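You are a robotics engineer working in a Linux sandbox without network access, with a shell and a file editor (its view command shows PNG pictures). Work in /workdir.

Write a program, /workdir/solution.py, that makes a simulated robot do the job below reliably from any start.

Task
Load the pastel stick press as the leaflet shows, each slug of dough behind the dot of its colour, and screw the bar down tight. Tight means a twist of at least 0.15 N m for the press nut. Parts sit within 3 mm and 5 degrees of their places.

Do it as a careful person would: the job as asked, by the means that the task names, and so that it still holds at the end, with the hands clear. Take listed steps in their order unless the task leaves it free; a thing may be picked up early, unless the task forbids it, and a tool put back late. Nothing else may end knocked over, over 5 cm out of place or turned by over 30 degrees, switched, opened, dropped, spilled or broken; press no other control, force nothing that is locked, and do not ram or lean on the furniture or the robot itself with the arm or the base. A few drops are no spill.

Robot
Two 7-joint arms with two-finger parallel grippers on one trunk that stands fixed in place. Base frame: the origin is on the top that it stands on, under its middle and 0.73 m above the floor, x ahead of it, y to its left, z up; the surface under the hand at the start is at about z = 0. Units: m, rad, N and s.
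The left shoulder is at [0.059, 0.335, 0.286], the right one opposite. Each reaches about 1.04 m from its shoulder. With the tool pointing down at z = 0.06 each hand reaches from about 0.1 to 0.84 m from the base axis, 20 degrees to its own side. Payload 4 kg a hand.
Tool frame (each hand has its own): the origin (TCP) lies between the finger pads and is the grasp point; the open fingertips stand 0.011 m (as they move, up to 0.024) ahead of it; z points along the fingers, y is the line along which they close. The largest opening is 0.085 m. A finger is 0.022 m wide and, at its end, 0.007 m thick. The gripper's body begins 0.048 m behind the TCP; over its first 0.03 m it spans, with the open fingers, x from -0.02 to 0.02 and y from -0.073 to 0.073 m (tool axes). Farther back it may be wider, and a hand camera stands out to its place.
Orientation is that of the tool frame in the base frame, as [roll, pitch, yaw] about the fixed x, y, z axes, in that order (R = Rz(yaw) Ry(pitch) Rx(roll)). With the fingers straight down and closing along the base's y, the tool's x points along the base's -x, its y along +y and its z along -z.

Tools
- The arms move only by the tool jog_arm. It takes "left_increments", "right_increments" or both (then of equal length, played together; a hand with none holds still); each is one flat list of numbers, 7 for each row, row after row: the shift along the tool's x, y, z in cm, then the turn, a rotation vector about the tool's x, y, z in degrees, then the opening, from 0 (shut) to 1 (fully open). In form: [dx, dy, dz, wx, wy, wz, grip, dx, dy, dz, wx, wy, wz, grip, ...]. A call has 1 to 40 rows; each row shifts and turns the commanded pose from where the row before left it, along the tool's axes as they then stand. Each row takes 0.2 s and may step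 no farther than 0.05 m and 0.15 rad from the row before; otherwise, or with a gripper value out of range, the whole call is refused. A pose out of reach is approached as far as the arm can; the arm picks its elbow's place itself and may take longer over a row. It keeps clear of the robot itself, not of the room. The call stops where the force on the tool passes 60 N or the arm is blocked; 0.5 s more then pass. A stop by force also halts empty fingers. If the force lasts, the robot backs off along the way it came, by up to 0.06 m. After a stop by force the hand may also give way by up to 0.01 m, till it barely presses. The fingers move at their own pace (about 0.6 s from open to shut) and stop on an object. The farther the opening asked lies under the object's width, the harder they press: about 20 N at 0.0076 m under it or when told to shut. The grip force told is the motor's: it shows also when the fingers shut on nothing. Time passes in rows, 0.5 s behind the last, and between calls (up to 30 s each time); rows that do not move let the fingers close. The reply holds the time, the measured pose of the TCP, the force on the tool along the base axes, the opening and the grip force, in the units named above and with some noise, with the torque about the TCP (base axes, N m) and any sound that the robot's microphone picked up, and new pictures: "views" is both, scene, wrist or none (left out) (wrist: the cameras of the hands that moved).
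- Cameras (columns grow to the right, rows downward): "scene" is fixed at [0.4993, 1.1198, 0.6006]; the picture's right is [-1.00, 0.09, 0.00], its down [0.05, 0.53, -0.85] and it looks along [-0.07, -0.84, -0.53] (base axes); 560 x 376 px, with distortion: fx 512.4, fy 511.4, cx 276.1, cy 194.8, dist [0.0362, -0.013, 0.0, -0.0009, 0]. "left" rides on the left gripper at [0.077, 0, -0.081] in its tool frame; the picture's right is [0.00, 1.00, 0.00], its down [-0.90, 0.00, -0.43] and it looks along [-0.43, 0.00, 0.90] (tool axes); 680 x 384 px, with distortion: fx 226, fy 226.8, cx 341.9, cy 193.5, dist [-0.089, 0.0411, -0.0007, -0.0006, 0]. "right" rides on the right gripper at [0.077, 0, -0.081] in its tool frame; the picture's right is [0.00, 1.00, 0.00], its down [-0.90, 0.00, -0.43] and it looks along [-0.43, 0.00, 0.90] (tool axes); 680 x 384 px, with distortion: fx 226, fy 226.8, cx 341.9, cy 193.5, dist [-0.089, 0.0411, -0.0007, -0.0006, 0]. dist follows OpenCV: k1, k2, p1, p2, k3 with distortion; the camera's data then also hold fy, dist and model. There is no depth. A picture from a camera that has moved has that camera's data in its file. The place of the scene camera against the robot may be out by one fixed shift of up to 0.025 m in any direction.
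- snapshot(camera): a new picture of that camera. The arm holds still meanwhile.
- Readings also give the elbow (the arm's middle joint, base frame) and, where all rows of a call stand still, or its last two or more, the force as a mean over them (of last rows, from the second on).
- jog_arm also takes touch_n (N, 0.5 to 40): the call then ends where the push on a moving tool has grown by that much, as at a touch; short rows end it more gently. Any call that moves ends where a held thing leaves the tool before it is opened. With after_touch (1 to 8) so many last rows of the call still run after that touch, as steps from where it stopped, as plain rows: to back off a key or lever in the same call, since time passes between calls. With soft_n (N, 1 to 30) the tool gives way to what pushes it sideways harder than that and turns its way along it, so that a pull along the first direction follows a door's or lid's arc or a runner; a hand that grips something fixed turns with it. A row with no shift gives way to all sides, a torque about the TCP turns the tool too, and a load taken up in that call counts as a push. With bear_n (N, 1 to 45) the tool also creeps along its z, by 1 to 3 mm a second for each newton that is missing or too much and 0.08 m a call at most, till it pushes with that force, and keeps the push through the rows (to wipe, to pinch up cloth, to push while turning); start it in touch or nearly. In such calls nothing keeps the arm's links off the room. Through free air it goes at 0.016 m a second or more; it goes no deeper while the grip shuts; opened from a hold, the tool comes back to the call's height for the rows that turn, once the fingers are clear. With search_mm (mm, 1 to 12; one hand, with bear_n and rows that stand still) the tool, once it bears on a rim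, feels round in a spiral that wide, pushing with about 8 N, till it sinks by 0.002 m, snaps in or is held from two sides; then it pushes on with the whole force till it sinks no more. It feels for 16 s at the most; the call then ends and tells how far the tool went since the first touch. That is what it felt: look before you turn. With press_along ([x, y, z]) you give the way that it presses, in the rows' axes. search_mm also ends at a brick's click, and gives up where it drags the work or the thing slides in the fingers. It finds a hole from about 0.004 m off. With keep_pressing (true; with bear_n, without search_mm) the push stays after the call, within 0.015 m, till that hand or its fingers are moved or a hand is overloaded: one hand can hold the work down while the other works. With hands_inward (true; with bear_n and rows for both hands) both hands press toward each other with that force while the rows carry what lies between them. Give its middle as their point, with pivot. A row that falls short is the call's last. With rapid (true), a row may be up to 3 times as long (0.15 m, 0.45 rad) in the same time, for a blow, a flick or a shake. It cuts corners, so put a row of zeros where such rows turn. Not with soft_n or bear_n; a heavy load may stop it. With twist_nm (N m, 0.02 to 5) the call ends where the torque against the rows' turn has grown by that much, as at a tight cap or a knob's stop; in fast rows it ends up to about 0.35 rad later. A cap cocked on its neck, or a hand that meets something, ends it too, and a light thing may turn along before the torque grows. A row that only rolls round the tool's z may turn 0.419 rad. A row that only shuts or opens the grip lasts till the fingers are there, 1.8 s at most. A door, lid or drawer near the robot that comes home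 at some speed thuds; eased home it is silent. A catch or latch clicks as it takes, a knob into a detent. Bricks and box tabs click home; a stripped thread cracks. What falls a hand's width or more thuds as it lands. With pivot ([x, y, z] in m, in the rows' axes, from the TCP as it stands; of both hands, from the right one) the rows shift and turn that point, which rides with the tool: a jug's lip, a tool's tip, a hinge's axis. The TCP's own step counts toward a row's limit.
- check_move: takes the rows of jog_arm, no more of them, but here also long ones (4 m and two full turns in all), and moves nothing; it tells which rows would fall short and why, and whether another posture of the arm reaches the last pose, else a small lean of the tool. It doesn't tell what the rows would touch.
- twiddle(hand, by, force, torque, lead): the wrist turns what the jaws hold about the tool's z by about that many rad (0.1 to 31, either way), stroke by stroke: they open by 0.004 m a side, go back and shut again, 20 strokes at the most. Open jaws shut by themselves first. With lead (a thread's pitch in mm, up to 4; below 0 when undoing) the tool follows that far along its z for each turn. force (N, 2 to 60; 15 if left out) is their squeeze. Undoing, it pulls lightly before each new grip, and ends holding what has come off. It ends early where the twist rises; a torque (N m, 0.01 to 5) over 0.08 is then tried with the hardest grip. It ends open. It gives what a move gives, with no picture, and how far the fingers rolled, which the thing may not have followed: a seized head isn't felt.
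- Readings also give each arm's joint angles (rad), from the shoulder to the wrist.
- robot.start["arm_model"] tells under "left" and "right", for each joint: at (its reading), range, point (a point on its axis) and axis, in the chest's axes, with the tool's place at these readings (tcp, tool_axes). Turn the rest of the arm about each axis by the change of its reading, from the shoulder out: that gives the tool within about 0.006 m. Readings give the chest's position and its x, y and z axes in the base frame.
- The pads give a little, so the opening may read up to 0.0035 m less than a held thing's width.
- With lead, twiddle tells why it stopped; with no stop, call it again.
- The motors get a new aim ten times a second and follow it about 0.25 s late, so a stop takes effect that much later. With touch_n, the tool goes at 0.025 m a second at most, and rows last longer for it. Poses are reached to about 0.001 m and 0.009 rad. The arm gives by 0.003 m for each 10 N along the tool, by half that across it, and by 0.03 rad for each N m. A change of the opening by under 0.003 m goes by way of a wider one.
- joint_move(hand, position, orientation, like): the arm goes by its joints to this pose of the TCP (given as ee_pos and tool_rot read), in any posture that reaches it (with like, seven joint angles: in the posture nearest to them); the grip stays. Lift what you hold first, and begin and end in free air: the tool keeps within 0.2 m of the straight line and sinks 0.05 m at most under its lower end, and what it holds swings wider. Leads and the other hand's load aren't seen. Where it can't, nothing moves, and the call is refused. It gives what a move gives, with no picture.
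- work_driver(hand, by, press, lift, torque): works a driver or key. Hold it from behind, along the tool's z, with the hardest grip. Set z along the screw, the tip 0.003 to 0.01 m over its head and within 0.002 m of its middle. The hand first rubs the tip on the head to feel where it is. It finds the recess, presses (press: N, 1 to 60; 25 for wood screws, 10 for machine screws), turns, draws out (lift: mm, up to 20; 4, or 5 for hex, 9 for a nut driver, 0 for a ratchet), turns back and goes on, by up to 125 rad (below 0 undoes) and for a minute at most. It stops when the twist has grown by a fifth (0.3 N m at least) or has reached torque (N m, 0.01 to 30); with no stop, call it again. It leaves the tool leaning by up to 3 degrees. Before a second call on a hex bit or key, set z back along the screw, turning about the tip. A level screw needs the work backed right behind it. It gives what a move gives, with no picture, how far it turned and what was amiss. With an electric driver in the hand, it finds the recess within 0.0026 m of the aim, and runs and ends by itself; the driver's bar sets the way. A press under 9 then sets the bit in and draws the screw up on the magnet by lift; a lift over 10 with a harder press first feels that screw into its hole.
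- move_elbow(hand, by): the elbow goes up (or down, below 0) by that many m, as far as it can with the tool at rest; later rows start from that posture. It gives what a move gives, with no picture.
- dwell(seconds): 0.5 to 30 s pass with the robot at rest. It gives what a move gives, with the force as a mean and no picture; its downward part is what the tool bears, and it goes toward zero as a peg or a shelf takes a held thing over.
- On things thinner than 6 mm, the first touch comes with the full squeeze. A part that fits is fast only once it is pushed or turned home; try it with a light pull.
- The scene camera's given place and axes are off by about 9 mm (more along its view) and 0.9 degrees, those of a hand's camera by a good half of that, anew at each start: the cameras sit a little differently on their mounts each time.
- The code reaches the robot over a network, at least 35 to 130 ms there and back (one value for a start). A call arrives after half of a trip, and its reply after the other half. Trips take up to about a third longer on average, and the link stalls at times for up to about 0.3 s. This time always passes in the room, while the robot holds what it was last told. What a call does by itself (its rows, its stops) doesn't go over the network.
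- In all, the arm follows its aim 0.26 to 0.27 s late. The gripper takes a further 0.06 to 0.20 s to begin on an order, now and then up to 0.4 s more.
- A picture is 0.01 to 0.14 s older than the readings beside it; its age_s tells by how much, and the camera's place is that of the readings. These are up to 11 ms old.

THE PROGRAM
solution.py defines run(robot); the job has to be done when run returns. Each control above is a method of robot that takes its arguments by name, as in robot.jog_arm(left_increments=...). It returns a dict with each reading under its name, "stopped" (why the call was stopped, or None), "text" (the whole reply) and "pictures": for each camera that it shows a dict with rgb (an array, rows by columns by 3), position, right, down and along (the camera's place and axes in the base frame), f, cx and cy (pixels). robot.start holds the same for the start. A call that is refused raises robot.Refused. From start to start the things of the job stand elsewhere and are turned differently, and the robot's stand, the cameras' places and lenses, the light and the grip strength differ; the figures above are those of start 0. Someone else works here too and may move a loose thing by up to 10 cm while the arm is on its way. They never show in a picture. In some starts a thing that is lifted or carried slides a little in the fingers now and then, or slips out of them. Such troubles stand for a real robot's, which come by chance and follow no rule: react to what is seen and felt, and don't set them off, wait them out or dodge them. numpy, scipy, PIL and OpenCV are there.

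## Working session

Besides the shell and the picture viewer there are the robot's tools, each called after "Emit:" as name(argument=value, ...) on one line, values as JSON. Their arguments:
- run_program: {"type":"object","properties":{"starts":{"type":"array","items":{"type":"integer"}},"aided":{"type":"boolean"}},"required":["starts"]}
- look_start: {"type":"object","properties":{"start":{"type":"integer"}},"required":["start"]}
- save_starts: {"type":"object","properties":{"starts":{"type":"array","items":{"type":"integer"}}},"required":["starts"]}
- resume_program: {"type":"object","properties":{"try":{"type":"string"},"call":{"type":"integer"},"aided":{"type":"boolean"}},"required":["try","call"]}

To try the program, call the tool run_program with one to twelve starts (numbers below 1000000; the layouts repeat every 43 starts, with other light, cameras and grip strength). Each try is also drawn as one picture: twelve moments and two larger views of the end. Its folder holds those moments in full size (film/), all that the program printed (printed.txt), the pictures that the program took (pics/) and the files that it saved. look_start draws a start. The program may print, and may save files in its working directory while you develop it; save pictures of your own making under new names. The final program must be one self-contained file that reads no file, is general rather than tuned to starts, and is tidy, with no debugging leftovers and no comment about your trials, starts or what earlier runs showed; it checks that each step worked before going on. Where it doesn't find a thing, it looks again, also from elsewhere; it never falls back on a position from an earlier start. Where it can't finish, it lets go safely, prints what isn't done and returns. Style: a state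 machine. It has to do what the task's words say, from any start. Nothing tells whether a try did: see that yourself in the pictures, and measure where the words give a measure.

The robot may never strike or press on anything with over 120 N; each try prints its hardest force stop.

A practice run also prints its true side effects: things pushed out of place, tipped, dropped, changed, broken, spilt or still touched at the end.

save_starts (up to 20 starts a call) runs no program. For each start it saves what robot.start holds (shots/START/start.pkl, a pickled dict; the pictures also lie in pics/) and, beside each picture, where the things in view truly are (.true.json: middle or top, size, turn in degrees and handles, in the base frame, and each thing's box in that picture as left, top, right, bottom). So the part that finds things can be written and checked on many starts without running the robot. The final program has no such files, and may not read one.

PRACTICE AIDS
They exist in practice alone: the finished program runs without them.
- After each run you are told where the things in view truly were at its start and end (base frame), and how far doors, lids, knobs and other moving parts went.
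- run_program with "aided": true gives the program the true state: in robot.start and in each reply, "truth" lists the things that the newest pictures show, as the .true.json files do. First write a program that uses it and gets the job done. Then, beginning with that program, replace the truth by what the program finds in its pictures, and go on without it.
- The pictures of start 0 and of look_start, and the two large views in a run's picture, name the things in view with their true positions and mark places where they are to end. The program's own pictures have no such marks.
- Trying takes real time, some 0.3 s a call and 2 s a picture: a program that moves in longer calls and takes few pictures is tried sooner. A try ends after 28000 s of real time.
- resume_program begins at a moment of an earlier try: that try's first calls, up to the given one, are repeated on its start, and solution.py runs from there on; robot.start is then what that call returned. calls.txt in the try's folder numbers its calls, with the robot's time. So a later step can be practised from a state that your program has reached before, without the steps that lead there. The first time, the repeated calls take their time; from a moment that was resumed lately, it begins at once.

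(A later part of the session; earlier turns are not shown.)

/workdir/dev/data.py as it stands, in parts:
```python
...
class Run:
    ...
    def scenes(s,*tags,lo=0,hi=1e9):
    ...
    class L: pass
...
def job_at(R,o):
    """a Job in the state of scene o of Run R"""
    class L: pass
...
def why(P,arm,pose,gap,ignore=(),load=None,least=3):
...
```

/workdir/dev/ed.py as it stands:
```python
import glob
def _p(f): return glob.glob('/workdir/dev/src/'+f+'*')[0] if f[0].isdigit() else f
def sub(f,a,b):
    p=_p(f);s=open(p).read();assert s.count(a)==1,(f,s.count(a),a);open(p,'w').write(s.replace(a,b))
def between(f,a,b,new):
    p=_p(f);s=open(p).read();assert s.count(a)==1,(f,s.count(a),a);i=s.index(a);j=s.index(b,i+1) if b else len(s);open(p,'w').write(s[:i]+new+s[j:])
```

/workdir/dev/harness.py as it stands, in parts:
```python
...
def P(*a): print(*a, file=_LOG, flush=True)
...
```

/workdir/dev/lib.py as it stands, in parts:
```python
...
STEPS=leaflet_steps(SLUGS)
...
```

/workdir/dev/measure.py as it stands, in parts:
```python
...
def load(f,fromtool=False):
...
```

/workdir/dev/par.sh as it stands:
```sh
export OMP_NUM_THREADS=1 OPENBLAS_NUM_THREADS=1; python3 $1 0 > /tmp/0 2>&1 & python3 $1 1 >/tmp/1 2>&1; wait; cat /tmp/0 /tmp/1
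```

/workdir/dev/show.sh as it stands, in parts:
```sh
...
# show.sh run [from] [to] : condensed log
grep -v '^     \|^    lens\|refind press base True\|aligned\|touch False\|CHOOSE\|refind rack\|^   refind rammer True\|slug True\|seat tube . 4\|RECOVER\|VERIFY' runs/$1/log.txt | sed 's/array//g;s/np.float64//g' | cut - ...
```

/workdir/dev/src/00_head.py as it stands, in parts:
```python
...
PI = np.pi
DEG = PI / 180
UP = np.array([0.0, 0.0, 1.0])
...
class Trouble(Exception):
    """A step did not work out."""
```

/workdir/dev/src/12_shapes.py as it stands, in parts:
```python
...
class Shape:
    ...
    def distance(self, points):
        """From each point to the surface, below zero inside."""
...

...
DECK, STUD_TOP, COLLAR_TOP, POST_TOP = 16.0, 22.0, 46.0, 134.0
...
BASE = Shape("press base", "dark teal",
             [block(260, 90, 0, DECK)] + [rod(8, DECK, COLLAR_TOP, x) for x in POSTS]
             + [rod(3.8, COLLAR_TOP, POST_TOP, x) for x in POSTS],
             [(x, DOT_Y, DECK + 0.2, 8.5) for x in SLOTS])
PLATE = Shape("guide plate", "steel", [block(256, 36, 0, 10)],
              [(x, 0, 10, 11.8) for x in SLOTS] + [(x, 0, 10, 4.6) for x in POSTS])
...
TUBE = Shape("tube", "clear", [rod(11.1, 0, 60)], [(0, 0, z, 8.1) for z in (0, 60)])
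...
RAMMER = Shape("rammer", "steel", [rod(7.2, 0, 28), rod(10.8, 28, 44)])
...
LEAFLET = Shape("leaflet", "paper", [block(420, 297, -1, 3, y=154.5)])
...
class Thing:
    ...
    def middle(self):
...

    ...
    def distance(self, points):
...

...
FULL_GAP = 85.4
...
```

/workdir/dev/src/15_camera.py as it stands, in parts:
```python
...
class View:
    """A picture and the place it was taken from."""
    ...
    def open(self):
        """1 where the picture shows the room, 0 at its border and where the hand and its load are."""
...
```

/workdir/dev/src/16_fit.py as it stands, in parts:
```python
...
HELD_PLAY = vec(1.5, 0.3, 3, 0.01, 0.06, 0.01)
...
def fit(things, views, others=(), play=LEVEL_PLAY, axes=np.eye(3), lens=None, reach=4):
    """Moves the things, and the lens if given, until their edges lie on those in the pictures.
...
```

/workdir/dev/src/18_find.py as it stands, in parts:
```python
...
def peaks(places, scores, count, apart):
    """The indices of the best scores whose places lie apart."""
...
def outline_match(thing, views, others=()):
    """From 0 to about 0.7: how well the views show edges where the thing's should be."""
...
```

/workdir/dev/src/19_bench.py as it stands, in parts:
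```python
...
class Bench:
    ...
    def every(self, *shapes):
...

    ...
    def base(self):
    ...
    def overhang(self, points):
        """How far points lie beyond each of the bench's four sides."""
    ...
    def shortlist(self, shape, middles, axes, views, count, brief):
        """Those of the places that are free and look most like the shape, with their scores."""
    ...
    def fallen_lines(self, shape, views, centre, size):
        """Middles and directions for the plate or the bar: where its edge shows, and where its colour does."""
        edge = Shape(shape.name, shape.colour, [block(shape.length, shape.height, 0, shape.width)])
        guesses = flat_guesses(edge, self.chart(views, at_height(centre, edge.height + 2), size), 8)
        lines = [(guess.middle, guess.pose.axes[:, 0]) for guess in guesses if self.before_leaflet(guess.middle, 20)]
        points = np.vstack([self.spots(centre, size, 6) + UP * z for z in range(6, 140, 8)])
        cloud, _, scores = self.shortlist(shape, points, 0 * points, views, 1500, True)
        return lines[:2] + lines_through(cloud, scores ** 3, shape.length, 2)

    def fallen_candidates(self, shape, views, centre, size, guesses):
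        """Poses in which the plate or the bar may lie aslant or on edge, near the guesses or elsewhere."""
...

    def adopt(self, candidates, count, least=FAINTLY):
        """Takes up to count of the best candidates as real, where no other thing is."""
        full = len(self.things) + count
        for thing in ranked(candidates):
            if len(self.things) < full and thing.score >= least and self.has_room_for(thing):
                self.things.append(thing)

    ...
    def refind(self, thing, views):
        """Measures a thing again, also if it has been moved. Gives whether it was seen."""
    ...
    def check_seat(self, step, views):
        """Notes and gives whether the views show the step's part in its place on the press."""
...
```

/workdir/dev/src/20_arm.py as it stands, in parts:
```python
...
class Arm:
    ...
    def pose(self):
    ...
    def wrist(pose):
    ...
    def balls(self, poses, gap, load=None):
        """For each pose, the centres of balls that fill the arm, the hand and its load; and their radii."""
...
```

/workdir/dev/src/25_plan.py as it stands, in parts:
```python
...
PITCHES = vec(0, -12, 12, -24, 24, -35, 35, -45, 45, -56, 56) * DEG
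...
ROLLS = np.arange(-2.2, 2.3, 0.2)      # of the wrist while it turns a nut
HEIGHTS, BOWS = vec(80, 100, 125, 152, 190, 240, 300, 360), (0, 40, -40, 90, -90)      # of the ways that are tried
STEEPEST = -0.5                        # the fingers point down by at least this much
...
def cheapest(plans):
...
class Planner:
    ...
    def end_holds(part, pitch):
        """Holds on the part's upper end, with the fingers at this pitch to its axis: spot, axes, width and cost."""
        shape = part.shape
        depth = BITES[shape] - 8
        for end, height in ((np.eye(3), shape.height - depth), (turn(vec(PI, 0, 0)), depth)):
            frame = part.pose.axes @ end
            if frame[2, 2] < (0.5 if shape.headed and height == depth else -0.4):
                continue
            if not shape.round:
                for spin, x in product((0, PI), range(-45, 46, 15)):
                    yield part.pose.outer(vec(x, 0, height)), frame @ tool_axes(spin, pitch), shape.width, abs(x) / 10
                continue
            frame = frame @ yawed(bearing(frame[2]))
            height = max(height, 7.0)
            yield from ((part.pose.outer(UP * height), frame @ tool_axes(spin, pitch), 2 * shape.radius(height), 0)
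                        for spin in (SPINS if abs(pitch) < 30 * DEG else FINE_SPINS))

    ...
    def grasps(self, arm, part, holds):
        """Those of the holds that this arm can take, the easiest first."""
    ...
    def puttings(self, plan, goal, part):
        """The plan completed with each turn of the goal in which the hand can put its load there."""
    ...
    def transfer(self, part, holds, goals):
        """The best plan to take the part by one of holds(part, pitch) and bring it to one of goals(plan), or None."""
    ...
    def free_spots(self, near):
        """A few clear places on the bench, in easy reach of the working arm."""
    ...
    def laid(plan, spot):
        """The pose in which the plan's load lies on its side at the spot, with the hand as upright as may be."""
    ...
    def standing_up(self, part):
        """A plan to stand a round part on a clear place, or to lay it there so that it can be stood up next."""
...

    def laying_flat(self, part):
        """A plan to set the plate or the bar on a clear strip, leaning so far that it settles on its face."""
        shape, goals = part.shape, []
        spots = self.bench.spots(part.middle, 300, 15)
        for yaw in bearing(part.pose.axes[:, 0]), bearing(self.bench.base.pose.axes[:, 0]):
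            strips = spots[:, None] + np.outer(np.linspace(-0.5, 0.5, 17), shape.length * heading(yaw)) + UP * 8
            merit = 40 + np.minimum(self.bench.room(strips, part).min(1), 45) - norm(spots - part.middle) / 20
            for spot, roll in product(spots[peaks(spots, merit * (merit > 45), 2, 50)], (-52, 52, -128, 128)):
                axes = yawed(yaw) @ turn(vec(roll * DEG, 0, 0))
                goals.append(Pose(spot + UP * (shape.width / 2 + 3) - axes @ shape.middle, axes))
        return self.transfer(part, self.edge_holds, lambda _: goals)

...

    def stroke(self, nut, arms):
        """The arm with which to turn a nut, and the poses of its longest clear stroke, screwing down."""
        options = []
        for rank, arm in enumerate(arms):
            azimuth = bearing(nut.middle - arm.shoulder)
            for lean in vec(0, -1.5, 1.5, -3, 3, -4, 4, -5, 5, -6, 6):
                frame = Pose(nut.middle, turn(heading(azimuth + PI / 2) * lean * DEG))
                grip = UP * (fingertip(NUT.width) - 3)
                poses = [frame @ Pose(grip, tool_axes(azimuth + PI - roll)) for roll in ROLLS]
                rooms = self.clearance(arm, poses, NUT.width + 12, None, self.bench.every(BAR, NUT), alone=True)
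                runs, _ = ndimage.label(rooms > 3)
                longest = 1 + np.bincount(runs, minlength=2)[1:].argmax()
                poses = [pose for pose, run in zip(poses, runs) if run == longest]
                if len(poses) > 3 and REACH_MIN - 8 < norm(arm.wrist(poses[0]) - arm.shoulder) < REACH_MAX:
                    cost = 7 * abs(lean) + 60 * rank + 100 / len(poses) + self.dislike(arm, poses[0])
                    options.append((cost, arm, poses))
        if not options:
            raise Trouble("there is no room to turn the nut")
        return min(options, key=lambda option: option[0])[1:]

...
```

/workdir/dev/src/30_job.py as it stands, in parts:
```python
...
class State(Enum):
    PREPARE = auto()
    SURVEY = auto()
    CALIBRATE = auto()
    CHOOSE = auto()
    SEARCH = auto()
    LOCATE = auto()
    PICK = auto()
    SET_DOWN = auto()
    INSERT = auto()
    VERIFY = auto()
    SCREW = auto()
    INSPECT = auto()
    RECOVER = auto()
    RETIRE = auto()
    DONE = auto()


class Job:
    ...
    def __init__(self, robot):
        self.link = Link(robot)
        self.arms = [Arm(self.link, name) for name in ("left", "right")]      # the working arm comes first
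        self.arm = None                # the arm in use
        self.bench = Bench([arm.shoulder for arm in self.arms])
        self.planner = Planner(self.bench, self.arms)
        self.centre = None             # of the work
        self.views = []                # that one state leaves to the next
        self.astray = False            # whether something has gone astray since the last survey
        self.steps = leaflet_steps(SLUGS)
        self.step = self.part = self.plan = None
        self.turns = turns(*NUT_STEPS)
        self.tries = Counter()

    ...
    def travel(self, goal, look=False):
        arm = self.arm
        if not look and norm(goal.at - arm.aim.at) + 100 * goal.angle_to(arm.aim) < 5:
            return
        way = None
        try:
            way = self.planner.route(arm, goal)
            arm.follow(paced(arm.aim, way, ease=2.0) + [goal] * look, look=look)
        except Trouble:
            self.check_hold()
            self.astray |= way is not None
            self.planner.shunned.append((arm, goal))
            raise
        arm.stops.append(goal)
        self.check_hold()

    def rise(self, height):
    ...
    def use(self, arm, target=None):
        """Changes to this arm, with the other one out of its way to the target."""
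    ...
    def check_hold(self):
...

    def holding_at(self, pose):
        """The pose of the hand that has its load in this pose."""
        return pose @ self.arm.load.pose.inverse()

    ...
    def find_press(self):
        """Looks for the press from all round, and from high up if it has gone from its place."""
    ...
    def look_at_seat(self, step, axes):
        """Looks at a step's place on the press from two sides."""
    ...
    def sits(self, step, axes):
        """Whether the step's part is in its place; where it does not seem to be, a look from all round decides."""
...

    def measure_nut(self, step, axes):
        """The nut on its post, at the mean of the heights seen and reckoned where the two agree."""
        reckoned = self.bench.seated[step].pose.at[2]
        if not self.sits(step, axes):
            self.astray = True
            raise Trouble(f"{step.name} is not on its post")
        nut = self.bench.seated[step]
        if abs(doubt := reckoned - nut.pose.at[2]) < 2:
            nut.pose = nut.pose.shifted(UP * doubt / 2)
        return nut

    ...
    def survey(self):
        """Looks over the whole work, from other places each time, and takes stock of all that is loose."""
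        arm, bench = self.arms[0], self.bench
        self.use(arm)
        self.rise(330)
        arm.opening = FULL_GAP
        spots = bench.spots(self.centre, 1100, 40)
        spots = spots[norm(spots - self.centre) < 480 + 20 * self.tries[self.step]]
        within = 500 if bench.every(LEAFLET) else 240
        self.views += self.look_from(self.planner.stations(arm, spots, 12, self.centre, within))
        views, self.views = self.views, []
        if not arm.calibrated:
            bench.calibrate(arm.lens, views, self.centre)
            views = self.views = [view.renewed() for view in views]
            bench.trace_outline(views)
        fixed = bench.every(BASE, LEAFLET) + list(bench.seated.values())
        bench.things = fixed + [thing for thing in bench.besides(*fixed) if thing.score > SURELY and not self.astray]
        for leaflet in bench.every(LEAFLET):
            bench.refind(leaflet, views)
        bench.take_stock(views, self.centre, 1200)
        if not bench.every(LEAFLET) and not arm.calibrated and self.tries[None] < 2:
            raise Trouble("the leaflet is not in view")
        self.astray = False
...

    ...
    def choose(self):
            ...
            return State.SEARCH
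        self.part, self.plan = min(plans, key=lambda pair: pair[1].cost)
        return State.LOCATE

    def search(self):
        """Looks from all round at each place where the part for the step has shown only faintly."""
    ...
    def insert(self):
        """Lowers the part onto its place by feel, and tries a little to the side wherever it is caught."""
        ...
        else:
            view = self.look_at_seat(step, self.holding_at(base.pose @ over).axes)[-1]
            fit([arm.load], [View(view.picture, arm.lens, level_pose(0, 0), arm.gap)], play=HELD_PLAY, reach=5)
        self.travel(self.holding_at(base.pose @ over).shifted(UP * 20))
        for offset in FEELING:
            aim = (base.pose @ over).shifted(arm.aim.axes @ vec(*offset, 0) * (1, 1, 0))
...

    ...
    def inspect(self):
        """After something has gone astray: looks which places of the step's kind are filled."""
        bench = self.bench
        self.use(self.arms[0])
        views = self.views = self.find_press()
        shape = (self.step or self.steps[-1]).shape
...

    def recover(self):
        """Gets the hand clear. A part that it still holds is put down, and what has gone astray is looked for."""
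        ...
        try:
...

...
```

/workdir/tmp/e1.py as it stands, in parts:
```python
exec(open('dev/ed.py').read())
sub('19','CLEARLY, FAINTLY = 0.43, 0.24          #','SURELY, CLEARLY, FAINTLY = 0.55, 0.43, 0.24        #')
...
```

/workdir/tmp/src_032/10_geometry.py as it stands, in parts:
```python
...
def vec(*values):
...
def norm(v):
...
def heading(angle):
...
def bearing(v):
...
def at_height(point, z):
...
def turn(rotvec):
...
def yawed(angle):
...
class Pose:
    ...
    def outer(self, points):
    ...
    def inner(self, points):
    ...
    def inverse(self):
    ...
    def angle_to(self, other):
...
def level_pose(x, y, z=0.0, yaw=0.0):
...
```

View /workdir/tmp/a.png

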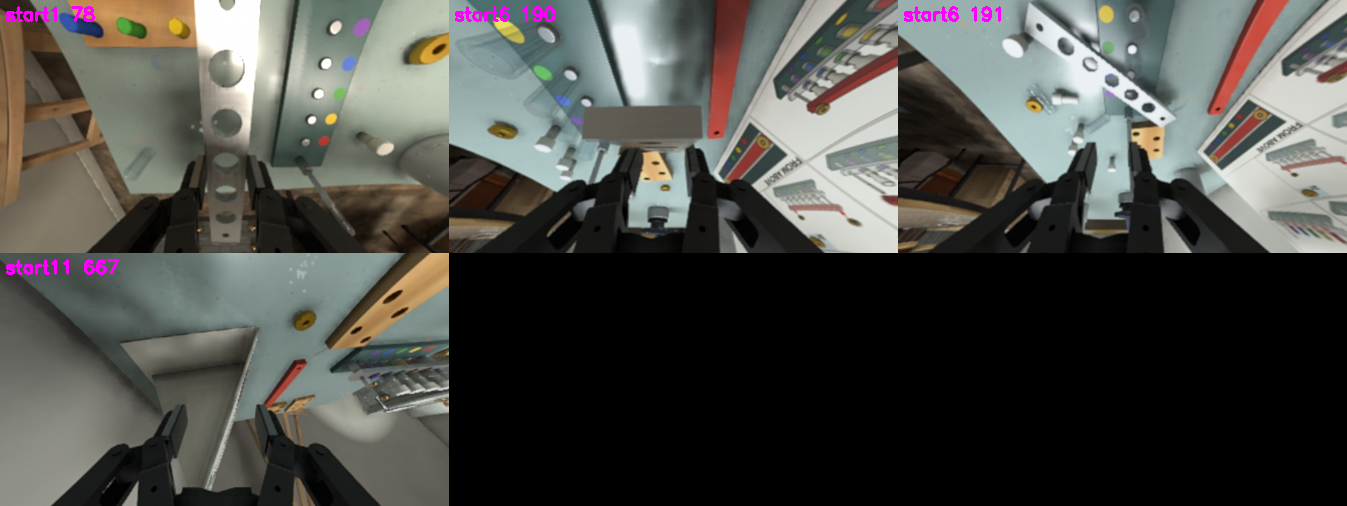

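```bash
cd /workdir; cat > tmp/a.py <<'EOF'
import sys,time;sys.path.insert(0,'dev')
from data import *
N=[n for n in sorted(os.path.basename(d) for d in glob.glob('runs/0[23][0369]_*')) if n>'026' and os.path.exists(f'runs/{n}/snap.pkl')]
for n in N[int(sys.argv[1])::2]:
    R=Run(n);out=''
    R.S=[d for d in R.S if d['load'] and d['load'][0] in (1,2)]
    for o in R.scenes('refind'):
        if o.part.shape is not BASE: continue
        b=o.bench;b.refind(o.part,o.views);v=o.views[-1];w=View(v.picture,o.lens,level_pose(0,0),v.gap);L=copy(o.load)
        m0=outline_match(L,[w]);fit([L],[w],play=HELD_PLAY,reach=5);m1=outline_match(L,[w])
        sh=TUBE if L.shape is PLATE else RAMMER
        sc=[outline_match(Thing(sh,b.base.pose@level_pose(s.x,0,s.seat)),o.views,[t for t in b.things if t.shape is not sh]) for s in STEPS if s.shape is sh]
        out+=f" |{L.shape.name[:1]} x{o.load.pose.inner(vec(0,0,15))[0]:.0f} g{v.gap:.1f} a{L.pose.angle_to(o.load.pose)/DEG:.1f} m{m1:.2f} s{min(sc):.2f}"
    print(n[1:3],n[9:],out,flush=True)
EOF
sh dev/par.sh tmp/a.py
```

```text
26 24  |g x-0 g35.8 a0.3 m0.75 s0.48 |b x0 g26.1 a1.0 m0.73 s0.45
26 33  |g x1 g35.7 a0.3 m0.70 s0.00 |b x0 g26.2 a0.2 m0.76 s0.29
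26 36  |g x0 g36.0 a0.2 m0.68 s0.63 |b x-0 g26.1 a0.3 m0.76 s0.35
26 38  |g x-1 g35.8 a0.3 m0.74 s0.00 |b x-0 g26.0 a0.4 m0.76 s0.26
29 101  |g x1 g36.2 a0.4 m0.75 s0.62 |b x0 g26.0 a0.3 m0.76 s0.48
29 104  |g x0 g36.1 a0.2 m0.68 s0.59 |b x0 g25.9 a0.1 m0.78 s0.31
29 112  |g x-0 g36.2 a0.1 m0.67 s0.68 |b x-0 g26.0 a0.8 m0.78 s0.41
29 97  |g x-0 g35.9 a0.1 m0.73 s0.00 |b x0 g25.9 a0.4 m0.75 s0.36
30 113  |g x0 g36.3 a0.1 m0.61 s0.00 |b x0 g25.8 a0.5 m0.76 s0.38
30 118  |g x0 g36.2 a0.1 m0.66 s0.59 |b x1 g26.0 a0.2 m0.78 s0.49
30 125  |g x-1 g35.9 a0.2 m0.73 s0.60 |b x0 g26.0 a0.5 m0.77 s0.40
30 128  |g x-0 g36.0 a0.2 m0.69 s0.67 |b x-45 g25.9 a0.2 m0.73 s0.41
33 1  |g x-0 g34.4 a1.0 m0.20 s0.04
33 11  |g x-1 g36.0 a0.2 m0.74 s0.61
33 4  |g x-31 g36.1 a0.2 m0.72 s0.57 |b x0 g26.1 a0.2 m0.73 s0.32
33 8  |g x1 g35.9 a0.1 m0.71 s0.54 |b x-0 g25.7 a0.2 m0.75 s0.36
26 29  |g x0 g36.0 a0.2 m0.74 s0.00 |b x-0 g26.0 a0.2 m0.76 s0.23
26 34  |g x-31 g36.1 a0.2 m0.71 s0.00 |b x-0 g25.8 a0.5 m0.75 s0.19
26 37  |g x-0 g35.9 a0.3 m0.69 s0.55 |b x-0 g25.9 a0.6 m0.78 s0.46
26 40  |g x0 g35.8 a0.3 m0.59 s0.59 |b x-0 g26.0 a0.1 m0.76 s0.49
29 102  |g x45 g36.2 a0.4 m0.71 s0.00 |b x-15 g26.0 a0.5 m0.76 s0.32
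29 106  |g x0 g36.0 a0.3 m0.70 s0.00 |b x0 g26.2 a0.2 m0.76 s0.29
29 90  |g x-1 g36.0 a0.1 m0.72 s0.43 |b x-0 g25.9 a0.1 m0.73 s0.27
29 99  |g x0 g36.0 a0.3 m0.62 s0.57 |b x-0 g26.5 a0.1 m0.73 s0.47
30 114  |g x-0 g35.8 a0.3 m0.70 s0.58 |b x-0 g25.7 a0.3 m0.75 s0.50
30 121  |g x-1 g36.0 a0.1 m0.74 s0.58 |b x-0 g26.2 a0.3 m0.72 s0.43
30 127  |g x-0 g36.1 a0.1 m0.71 s0.57 |b x-0 g25.9 a0.2 m0.75 s0.33
30 99  |g x0 g36.3 a0.2 m0.62 s0.60 |b x1 g26.3 a0.2 m0.72 s0.43
33 10  |g x-1 g36.1 a0.1 m0.71 s0.00 |b x0 g25.7 a0.2 m0.76 s0.25
33 2  |g x-0 g36.0 a0.2 m0.68 s0.00 |b x-0 g26.1 a0.2 m0.75 s0.34
33 6  |g x45 g36.4 a0.3 m0.68 s0.00 |b x1 g26.0 a0.3 m0.74 s0.37
```

```bash
cd /workdir; grep -a -A12 'LOCATE \(bar\|guide\)' runs/02[69]_*/log.txt runs/03[023]_*/log.txt | grep -a ' plan ' | awk '{for(i=1;i<NF;i++) if($i=="pitch") print $(i+1)}' | sort -n | uniq -c | tr '\n' ';'; cat > tmp/e.py <<'EOF'
exec(open('dev/ed.py').read())
sub('19','''    def adopt(''','''    def on_press(self, thing):
        """Whether some of a loose thing is over the press base."""
        return self.base.distance(thing.balls[:, :3] * (1, 1, 0) + UP * DECK / 2).min() < 0

    def adopt(''')
sub('19','''        cloud, _, scores = self.shortlist(shape, points, 0 * points, views, 1500, True)
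''','''        points = points[(points[:, 2] < 50) & (self.overhang(points).max(-1) < -60) | (self.base.distance(points) < 130)]
        cloud, _, scores = self.shortlist(shape, points, 0 * points, views, 1500, True)
''')
sub('25','''                for spin, x in product((0, PI), range(-45, 46, 15)):
                    yield part.pose.outer(vec(x, 0, height))''','''                for spin, x in product((0, PI), [0] if pitch else range(-60, 61, 15)):    # it pivots on a pad's corner
                    yield part.pose.outer(vec(x, 0, height))''')
sub('25','''        for spin, x in product((0, PI), range(-45, 46, 15)):
            spot =''','''        for spin, x in product((0, PI), [0] if pitch else range(-60, 61, 15)):
            spot =''')
between('25','    def laying_flat(','    def stroke(','''    def strips(self, part, near):
        """Poses for the plate or the bar on clear strips of the bench: level, or leaning so far that it settles so."""
        shape, goals = part.shape, []
        spots = self.bench.spots(near, 450, 15)
        for yaw in bearing(part.pose.axes[:, 0]) + vec(0, -30, 30, -60, 60, 90) * DEG:
            lanes = spots[:, None] + np.outer(np.linspace(-0.5, 0.5, 17), shape.length * heading(yaw)) + UP * 8
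            room = np.minimum(self.bench.room(lanes, part).min(1), 45)
            merit = (room > 28) * (60 + room - norm(spots - near) / 20)
            merit *= 1 - abs(heading(yaw) @ part.pose.axes[:, 1]) / 20
            goals += [(merit[i], spots[i], yaw) for i in peaks(spots, merit, 2, 60)]
        poses = []
        for (_, spot, yaw), roll in product(sorted(goals, key=lambda goal: -goal[0])[:4], FLAT_ROLLS):
            axes = yawed(yaw) @ turn(vec(roll, 0, 0))
            height = np.abs(axes[2]) @ (0, shape.width, shape.height) / 2
            poses.append(Pose(spot + UP * (height + 2) - axes @ shape.middle, axes))
        return poses

    def laying_flat(self, part):
        """A plan to lay the plate or the bar on a clear strip."""
        goals = self.strips(part, part.middle)
        return cheapest(self.transfer(part, holds, lambda _: goals) for holds in (self.end_holds, self.edge_holds))

    def plan(self, part, step):
        """Straight onto the press where the part lies well; else to a place on the bench where it will."""
        bench, flat = self.bench, not part.shape.round
        seat = bench.base.pose @ level_pose(step.x, 0, step.release)
        direct = self.transfer(part, self.end_holds, lambda _: [seat]) if part.upright or flat else None
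        if direct and not (flat and (abs(part.pose.axes[2, 1]) > 0.2 or bench.on_press(part))):
            return direct
        plan = self.laying_flat(part) if flat else self.standing_up(part)
        return replace(plan, staged=True, cost=plan.cost + 30) if plan else direct

    def shelving(self, plan, part):
        """A plan to put the held part back on the bench, or None."""
        if part.shape.round:
            goals = [Pose(at_height(spot, plan.goal.at[2] if plan.staged else 3), plan.goal.axes)
                     for spot in self.free_spots(plan.arm.aim.at)]
        else:
            goals = self.strips(part, plan.arm.aim.at) or [plan.grasp @ plan.load.pose]
        return cheapest(option for goal in goals for option in self.puttings(replace(plan, staged=True), goal, part))

''')
sub('25','''HEIGHTS, BOWS =''','''FLAT_ROLLS = vec(0, -52, 52, -128, 128) * DEG      # with which the plate or the bar may be set on the bench
HEIGHTS, BOWS =''')
sub('30','''    INSPECT = auto()
''','''    INSPECT = auto()
    REVIEW = auto()
''')
sub('30','''        self.step = self.part = self.plan = None
''','''        self.step = self.part = self.plan = None
        self.mishap = None             # the step at which something last went astray
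''')
sub('30','''    def holding_at(self, pose):''','''    def held_true(self, view):
        """Measures how the plate or the bar lies in the fingers. Gives whether it lies as it was meant to."""
        arm, load = self.arm, copy(self.arm.load)
        views = [View(view.picture, arm.lens, level_pose(0, 0), arm.gap)]
        fit([load], views, play=HELD_PLAY, reach=5)
        if outline_match(load, views) < 0.45 - 0.03 * self.tries[self.step] or load.pose.angle_to(arm.load.pose) > 3 * DEG:
            return False
        arm.load = load
        return True

    def holding_at(self, pose):''')
sub('30','''    def measure_nut(''','''    def check_seats(self, shape):
        """Looks which of the places for parts of this shape are filled. Gives the views from all round."""
        self.use(self.arms[0])
        views = self.find_press()
        for step in self.steps:
            if step.shape is shape and (step in self.bench.seated) != self.bench.check_seat(step, views):
                self.sits(step, self.arm.aim.axes)
        return views

    def measure_nut(''')
between('30','''        bench = self.bench
        self.use(self.arms[0])
        views = self.views = self.find_press()''','    def recover(','''        self.views, self.mishap = self.check_seats((self.step or self.steps[-1]).shape), self.step
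        return State.SURVEY

    def review(self):
        """Before the plate or the bar goes on after a fall: looks whether it has knocked anything off the press."""
        self.check_seats(self.steps[self.steps.index(self.step) - 1].shape)
        self.mishap = None
        return State.CHOOSE

''')
sub('30','''        self.part, self.plan = min(plans, key=lambda pair: pair[1].cost)
''','''        self.part, self.plan = min(plans, key=lambda pair: pair[1].cost)
        if step is self.mishap and not step.shape.round and not self.bench.on_press(self.part):
            return State.REVIEW
''')
sub('30','''        self.check_hold()
        self.planner.shunned.pop()
''','''        self.check_hold()
        if not (part.shape.round or plan.staged or self.held_true(arm.view())):
            self.plan = replace(plan, goal=plan.grasp @ plan.load.pose, staged=True)
            return State.SET_DOWN
        self.planner.shunned.pop()
''')
sub('30','''        else:
            view = self.look_at_seat(step, self.holding_at(base.pose @ over).axes)[-1]
            fit([arm.load], [View(view.picture, arm.lens, level_pose(0, 0), arm.gap)], play=HELD_PLAY, reach=5)
''','''        elif not self.held_true(self.look_at_seat(step, self.holding_at(base.pose @ over).axes)[-1]):
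            raise Trouble(f"the {step.name} has shifted in the fingers")
''')
sub('30','''        self.use(arm)
        self.rise(330)
        arm.opening = FULL_GAP''','''        self.use(arm)
        self.rise(200)
        arm.opening = FULL_GAP''')
EOF
python3 tmp/e.py
cat > tmp/a.py <<'EOF'
import sys,time;sys.path.insert(0,'dev')
from data import *
if sys.argv[1]=='0':
  R=Run('033_start1')
  for o in R.scenes('stock',lo=100,hi=160):
    b=o.bench;c=np.mean([t.middle for t in b.every(BASE,LEAFLET)],0);t=time.time()
    C=b.fallen_candidates(PLATE,o.views,c,1200,[])
    print(o.n,[(x.middle.round(1),x.axis,round(x.score,2)) for x in C[:2]],round(time.time()-t))
else:
  R=Run('033_start11');o=next(R.scenes('refind',lo=667));job=job_at(R,o);a=job.arm
  for z in (137,200,227,260): p=Pose(at_height(a.aim.at,z),a.aim.axes);print(z,why(job.planner,a,p,60,least=60),a.wrist(p))
  R=Run('033_start8');o=next(R.scenes('refind',lo=720));job=job_at(R,o);P=job.planner;b=o.bench;b.refind(o.part,o.views);part=o.part;a=job.arms[0]
  print(part.middle,part.axis,P.free_spots(part.middle),b.room(P.free_spots(part.middle)+UP*8))
  for pitch in PITCHES:
    G=P.grasps(a,part,P.end_holds(part,pitch));print(round(pitch/DEG),len(G),[[len(P.puttings(g,P.laid(g,s),part)) for s in P.free_spots(part.middle)] for g in G[:2]],G and (P.laid(G[0],part.middle)@G[0].load.pose.inverse()).axes[:,2])
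EOF
sh dev/par.sh tmp/a.py | sed 's/array//g;s/np.float64//g'
```

```text
      1 -24;      1 -16;      2 -13;      1 -12;      1 -7;     11 -5;      3 -4;      1 -3;      1 -1;    133 0;      3 1;      6 2;      1 3;      3 4;      8 5;      1 13;      2 14;104 [(([323.2, 410.1, 117.4]), ([ 0.24, -0.03,  0.97]), (0.58)), (([323.2, 410.1, 117.4]), ([ 0.24, -0.03,  0.97]), (0.58))] 9
122 [(([323.1, 410.2, 117.8]), ([ 0.25, -0.03,  0.97]), (0.59)), (([323.1, 410. , 116.8]), ([-0.15, -0.33,  0.93]), (0.32))] 10
139 [(([ 445.5, -257.7,   30.5]), ([ 0.51, -0.51,  0.69]), (0.59)), (([323.2, 410.2, 117.7]), ([ 0.25, -0.03,  0.97]), (0.58))] 10
156 [(([323.1, 410.1, 117.6]), ([ 0.24, -0.03,  0.97]), (0.58)), (([323.1, 410.1, 117.6]), ([ 0.24, -0.03,  0.97]), (0.58))] 11
137 (23, [('leaflet', 24, [-10.0, 31.0, 18.0]), ('wall', 23)]) [ 424.45 -136.67  386.42]
200 (7, [('leaflet', 7, [-10.0, -31.0, 18.0]), ('wall', 23)]) [ 424.45 -136.67  449.42]
227 (-12, [('leaflet', 8, [-10.0, -37.0, 18.0]), ('wall', 23)]) [ 424.45 -136.67  476.42]
260 (-12, [('leaflet', 22, [-10.0, -37.0, 18.0]), ('wall', 23)]) [ 424.45 -136.67  509.42]
[292.43 476.64   7.  ] [ 0.  0. -1.] [[352.43 556.64   0.  ]
 [272.43 576.64   0.  ]
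 [332.43 636.64   0.  ]
 [412.43 616.64   0.  ]] [ 85.3   87.28 150.22  89.48]
0 60 [[0, 0, 0, 0], [0, 0, 0, 0]] [0. 0. 1.]
-12 30 [[0, 0, 0, 0], [0, 0, 0, 0]] [0.99 0.   0.14]
12 30 [[0, 0, 0, 0], [0, 0, 0, 0]] [-0.99  0.    0.14]
-24 0 [] []
24 27 [[0, 0, 0, 0], [0, 0, 0, 0]] [-1.    0.   -0.07]
-35 0 [] []
35 60 [[0, 0, 0, 0], [0, 0, 0, 0]] [-0.97  0.   -0.26]
-45 0 [] []
45 57 [[0, 0, 0, 0], [0, 0, 0, 0]] [-0.91  0.   -0.42]
-56 0 [] []
56 0 [] []
```

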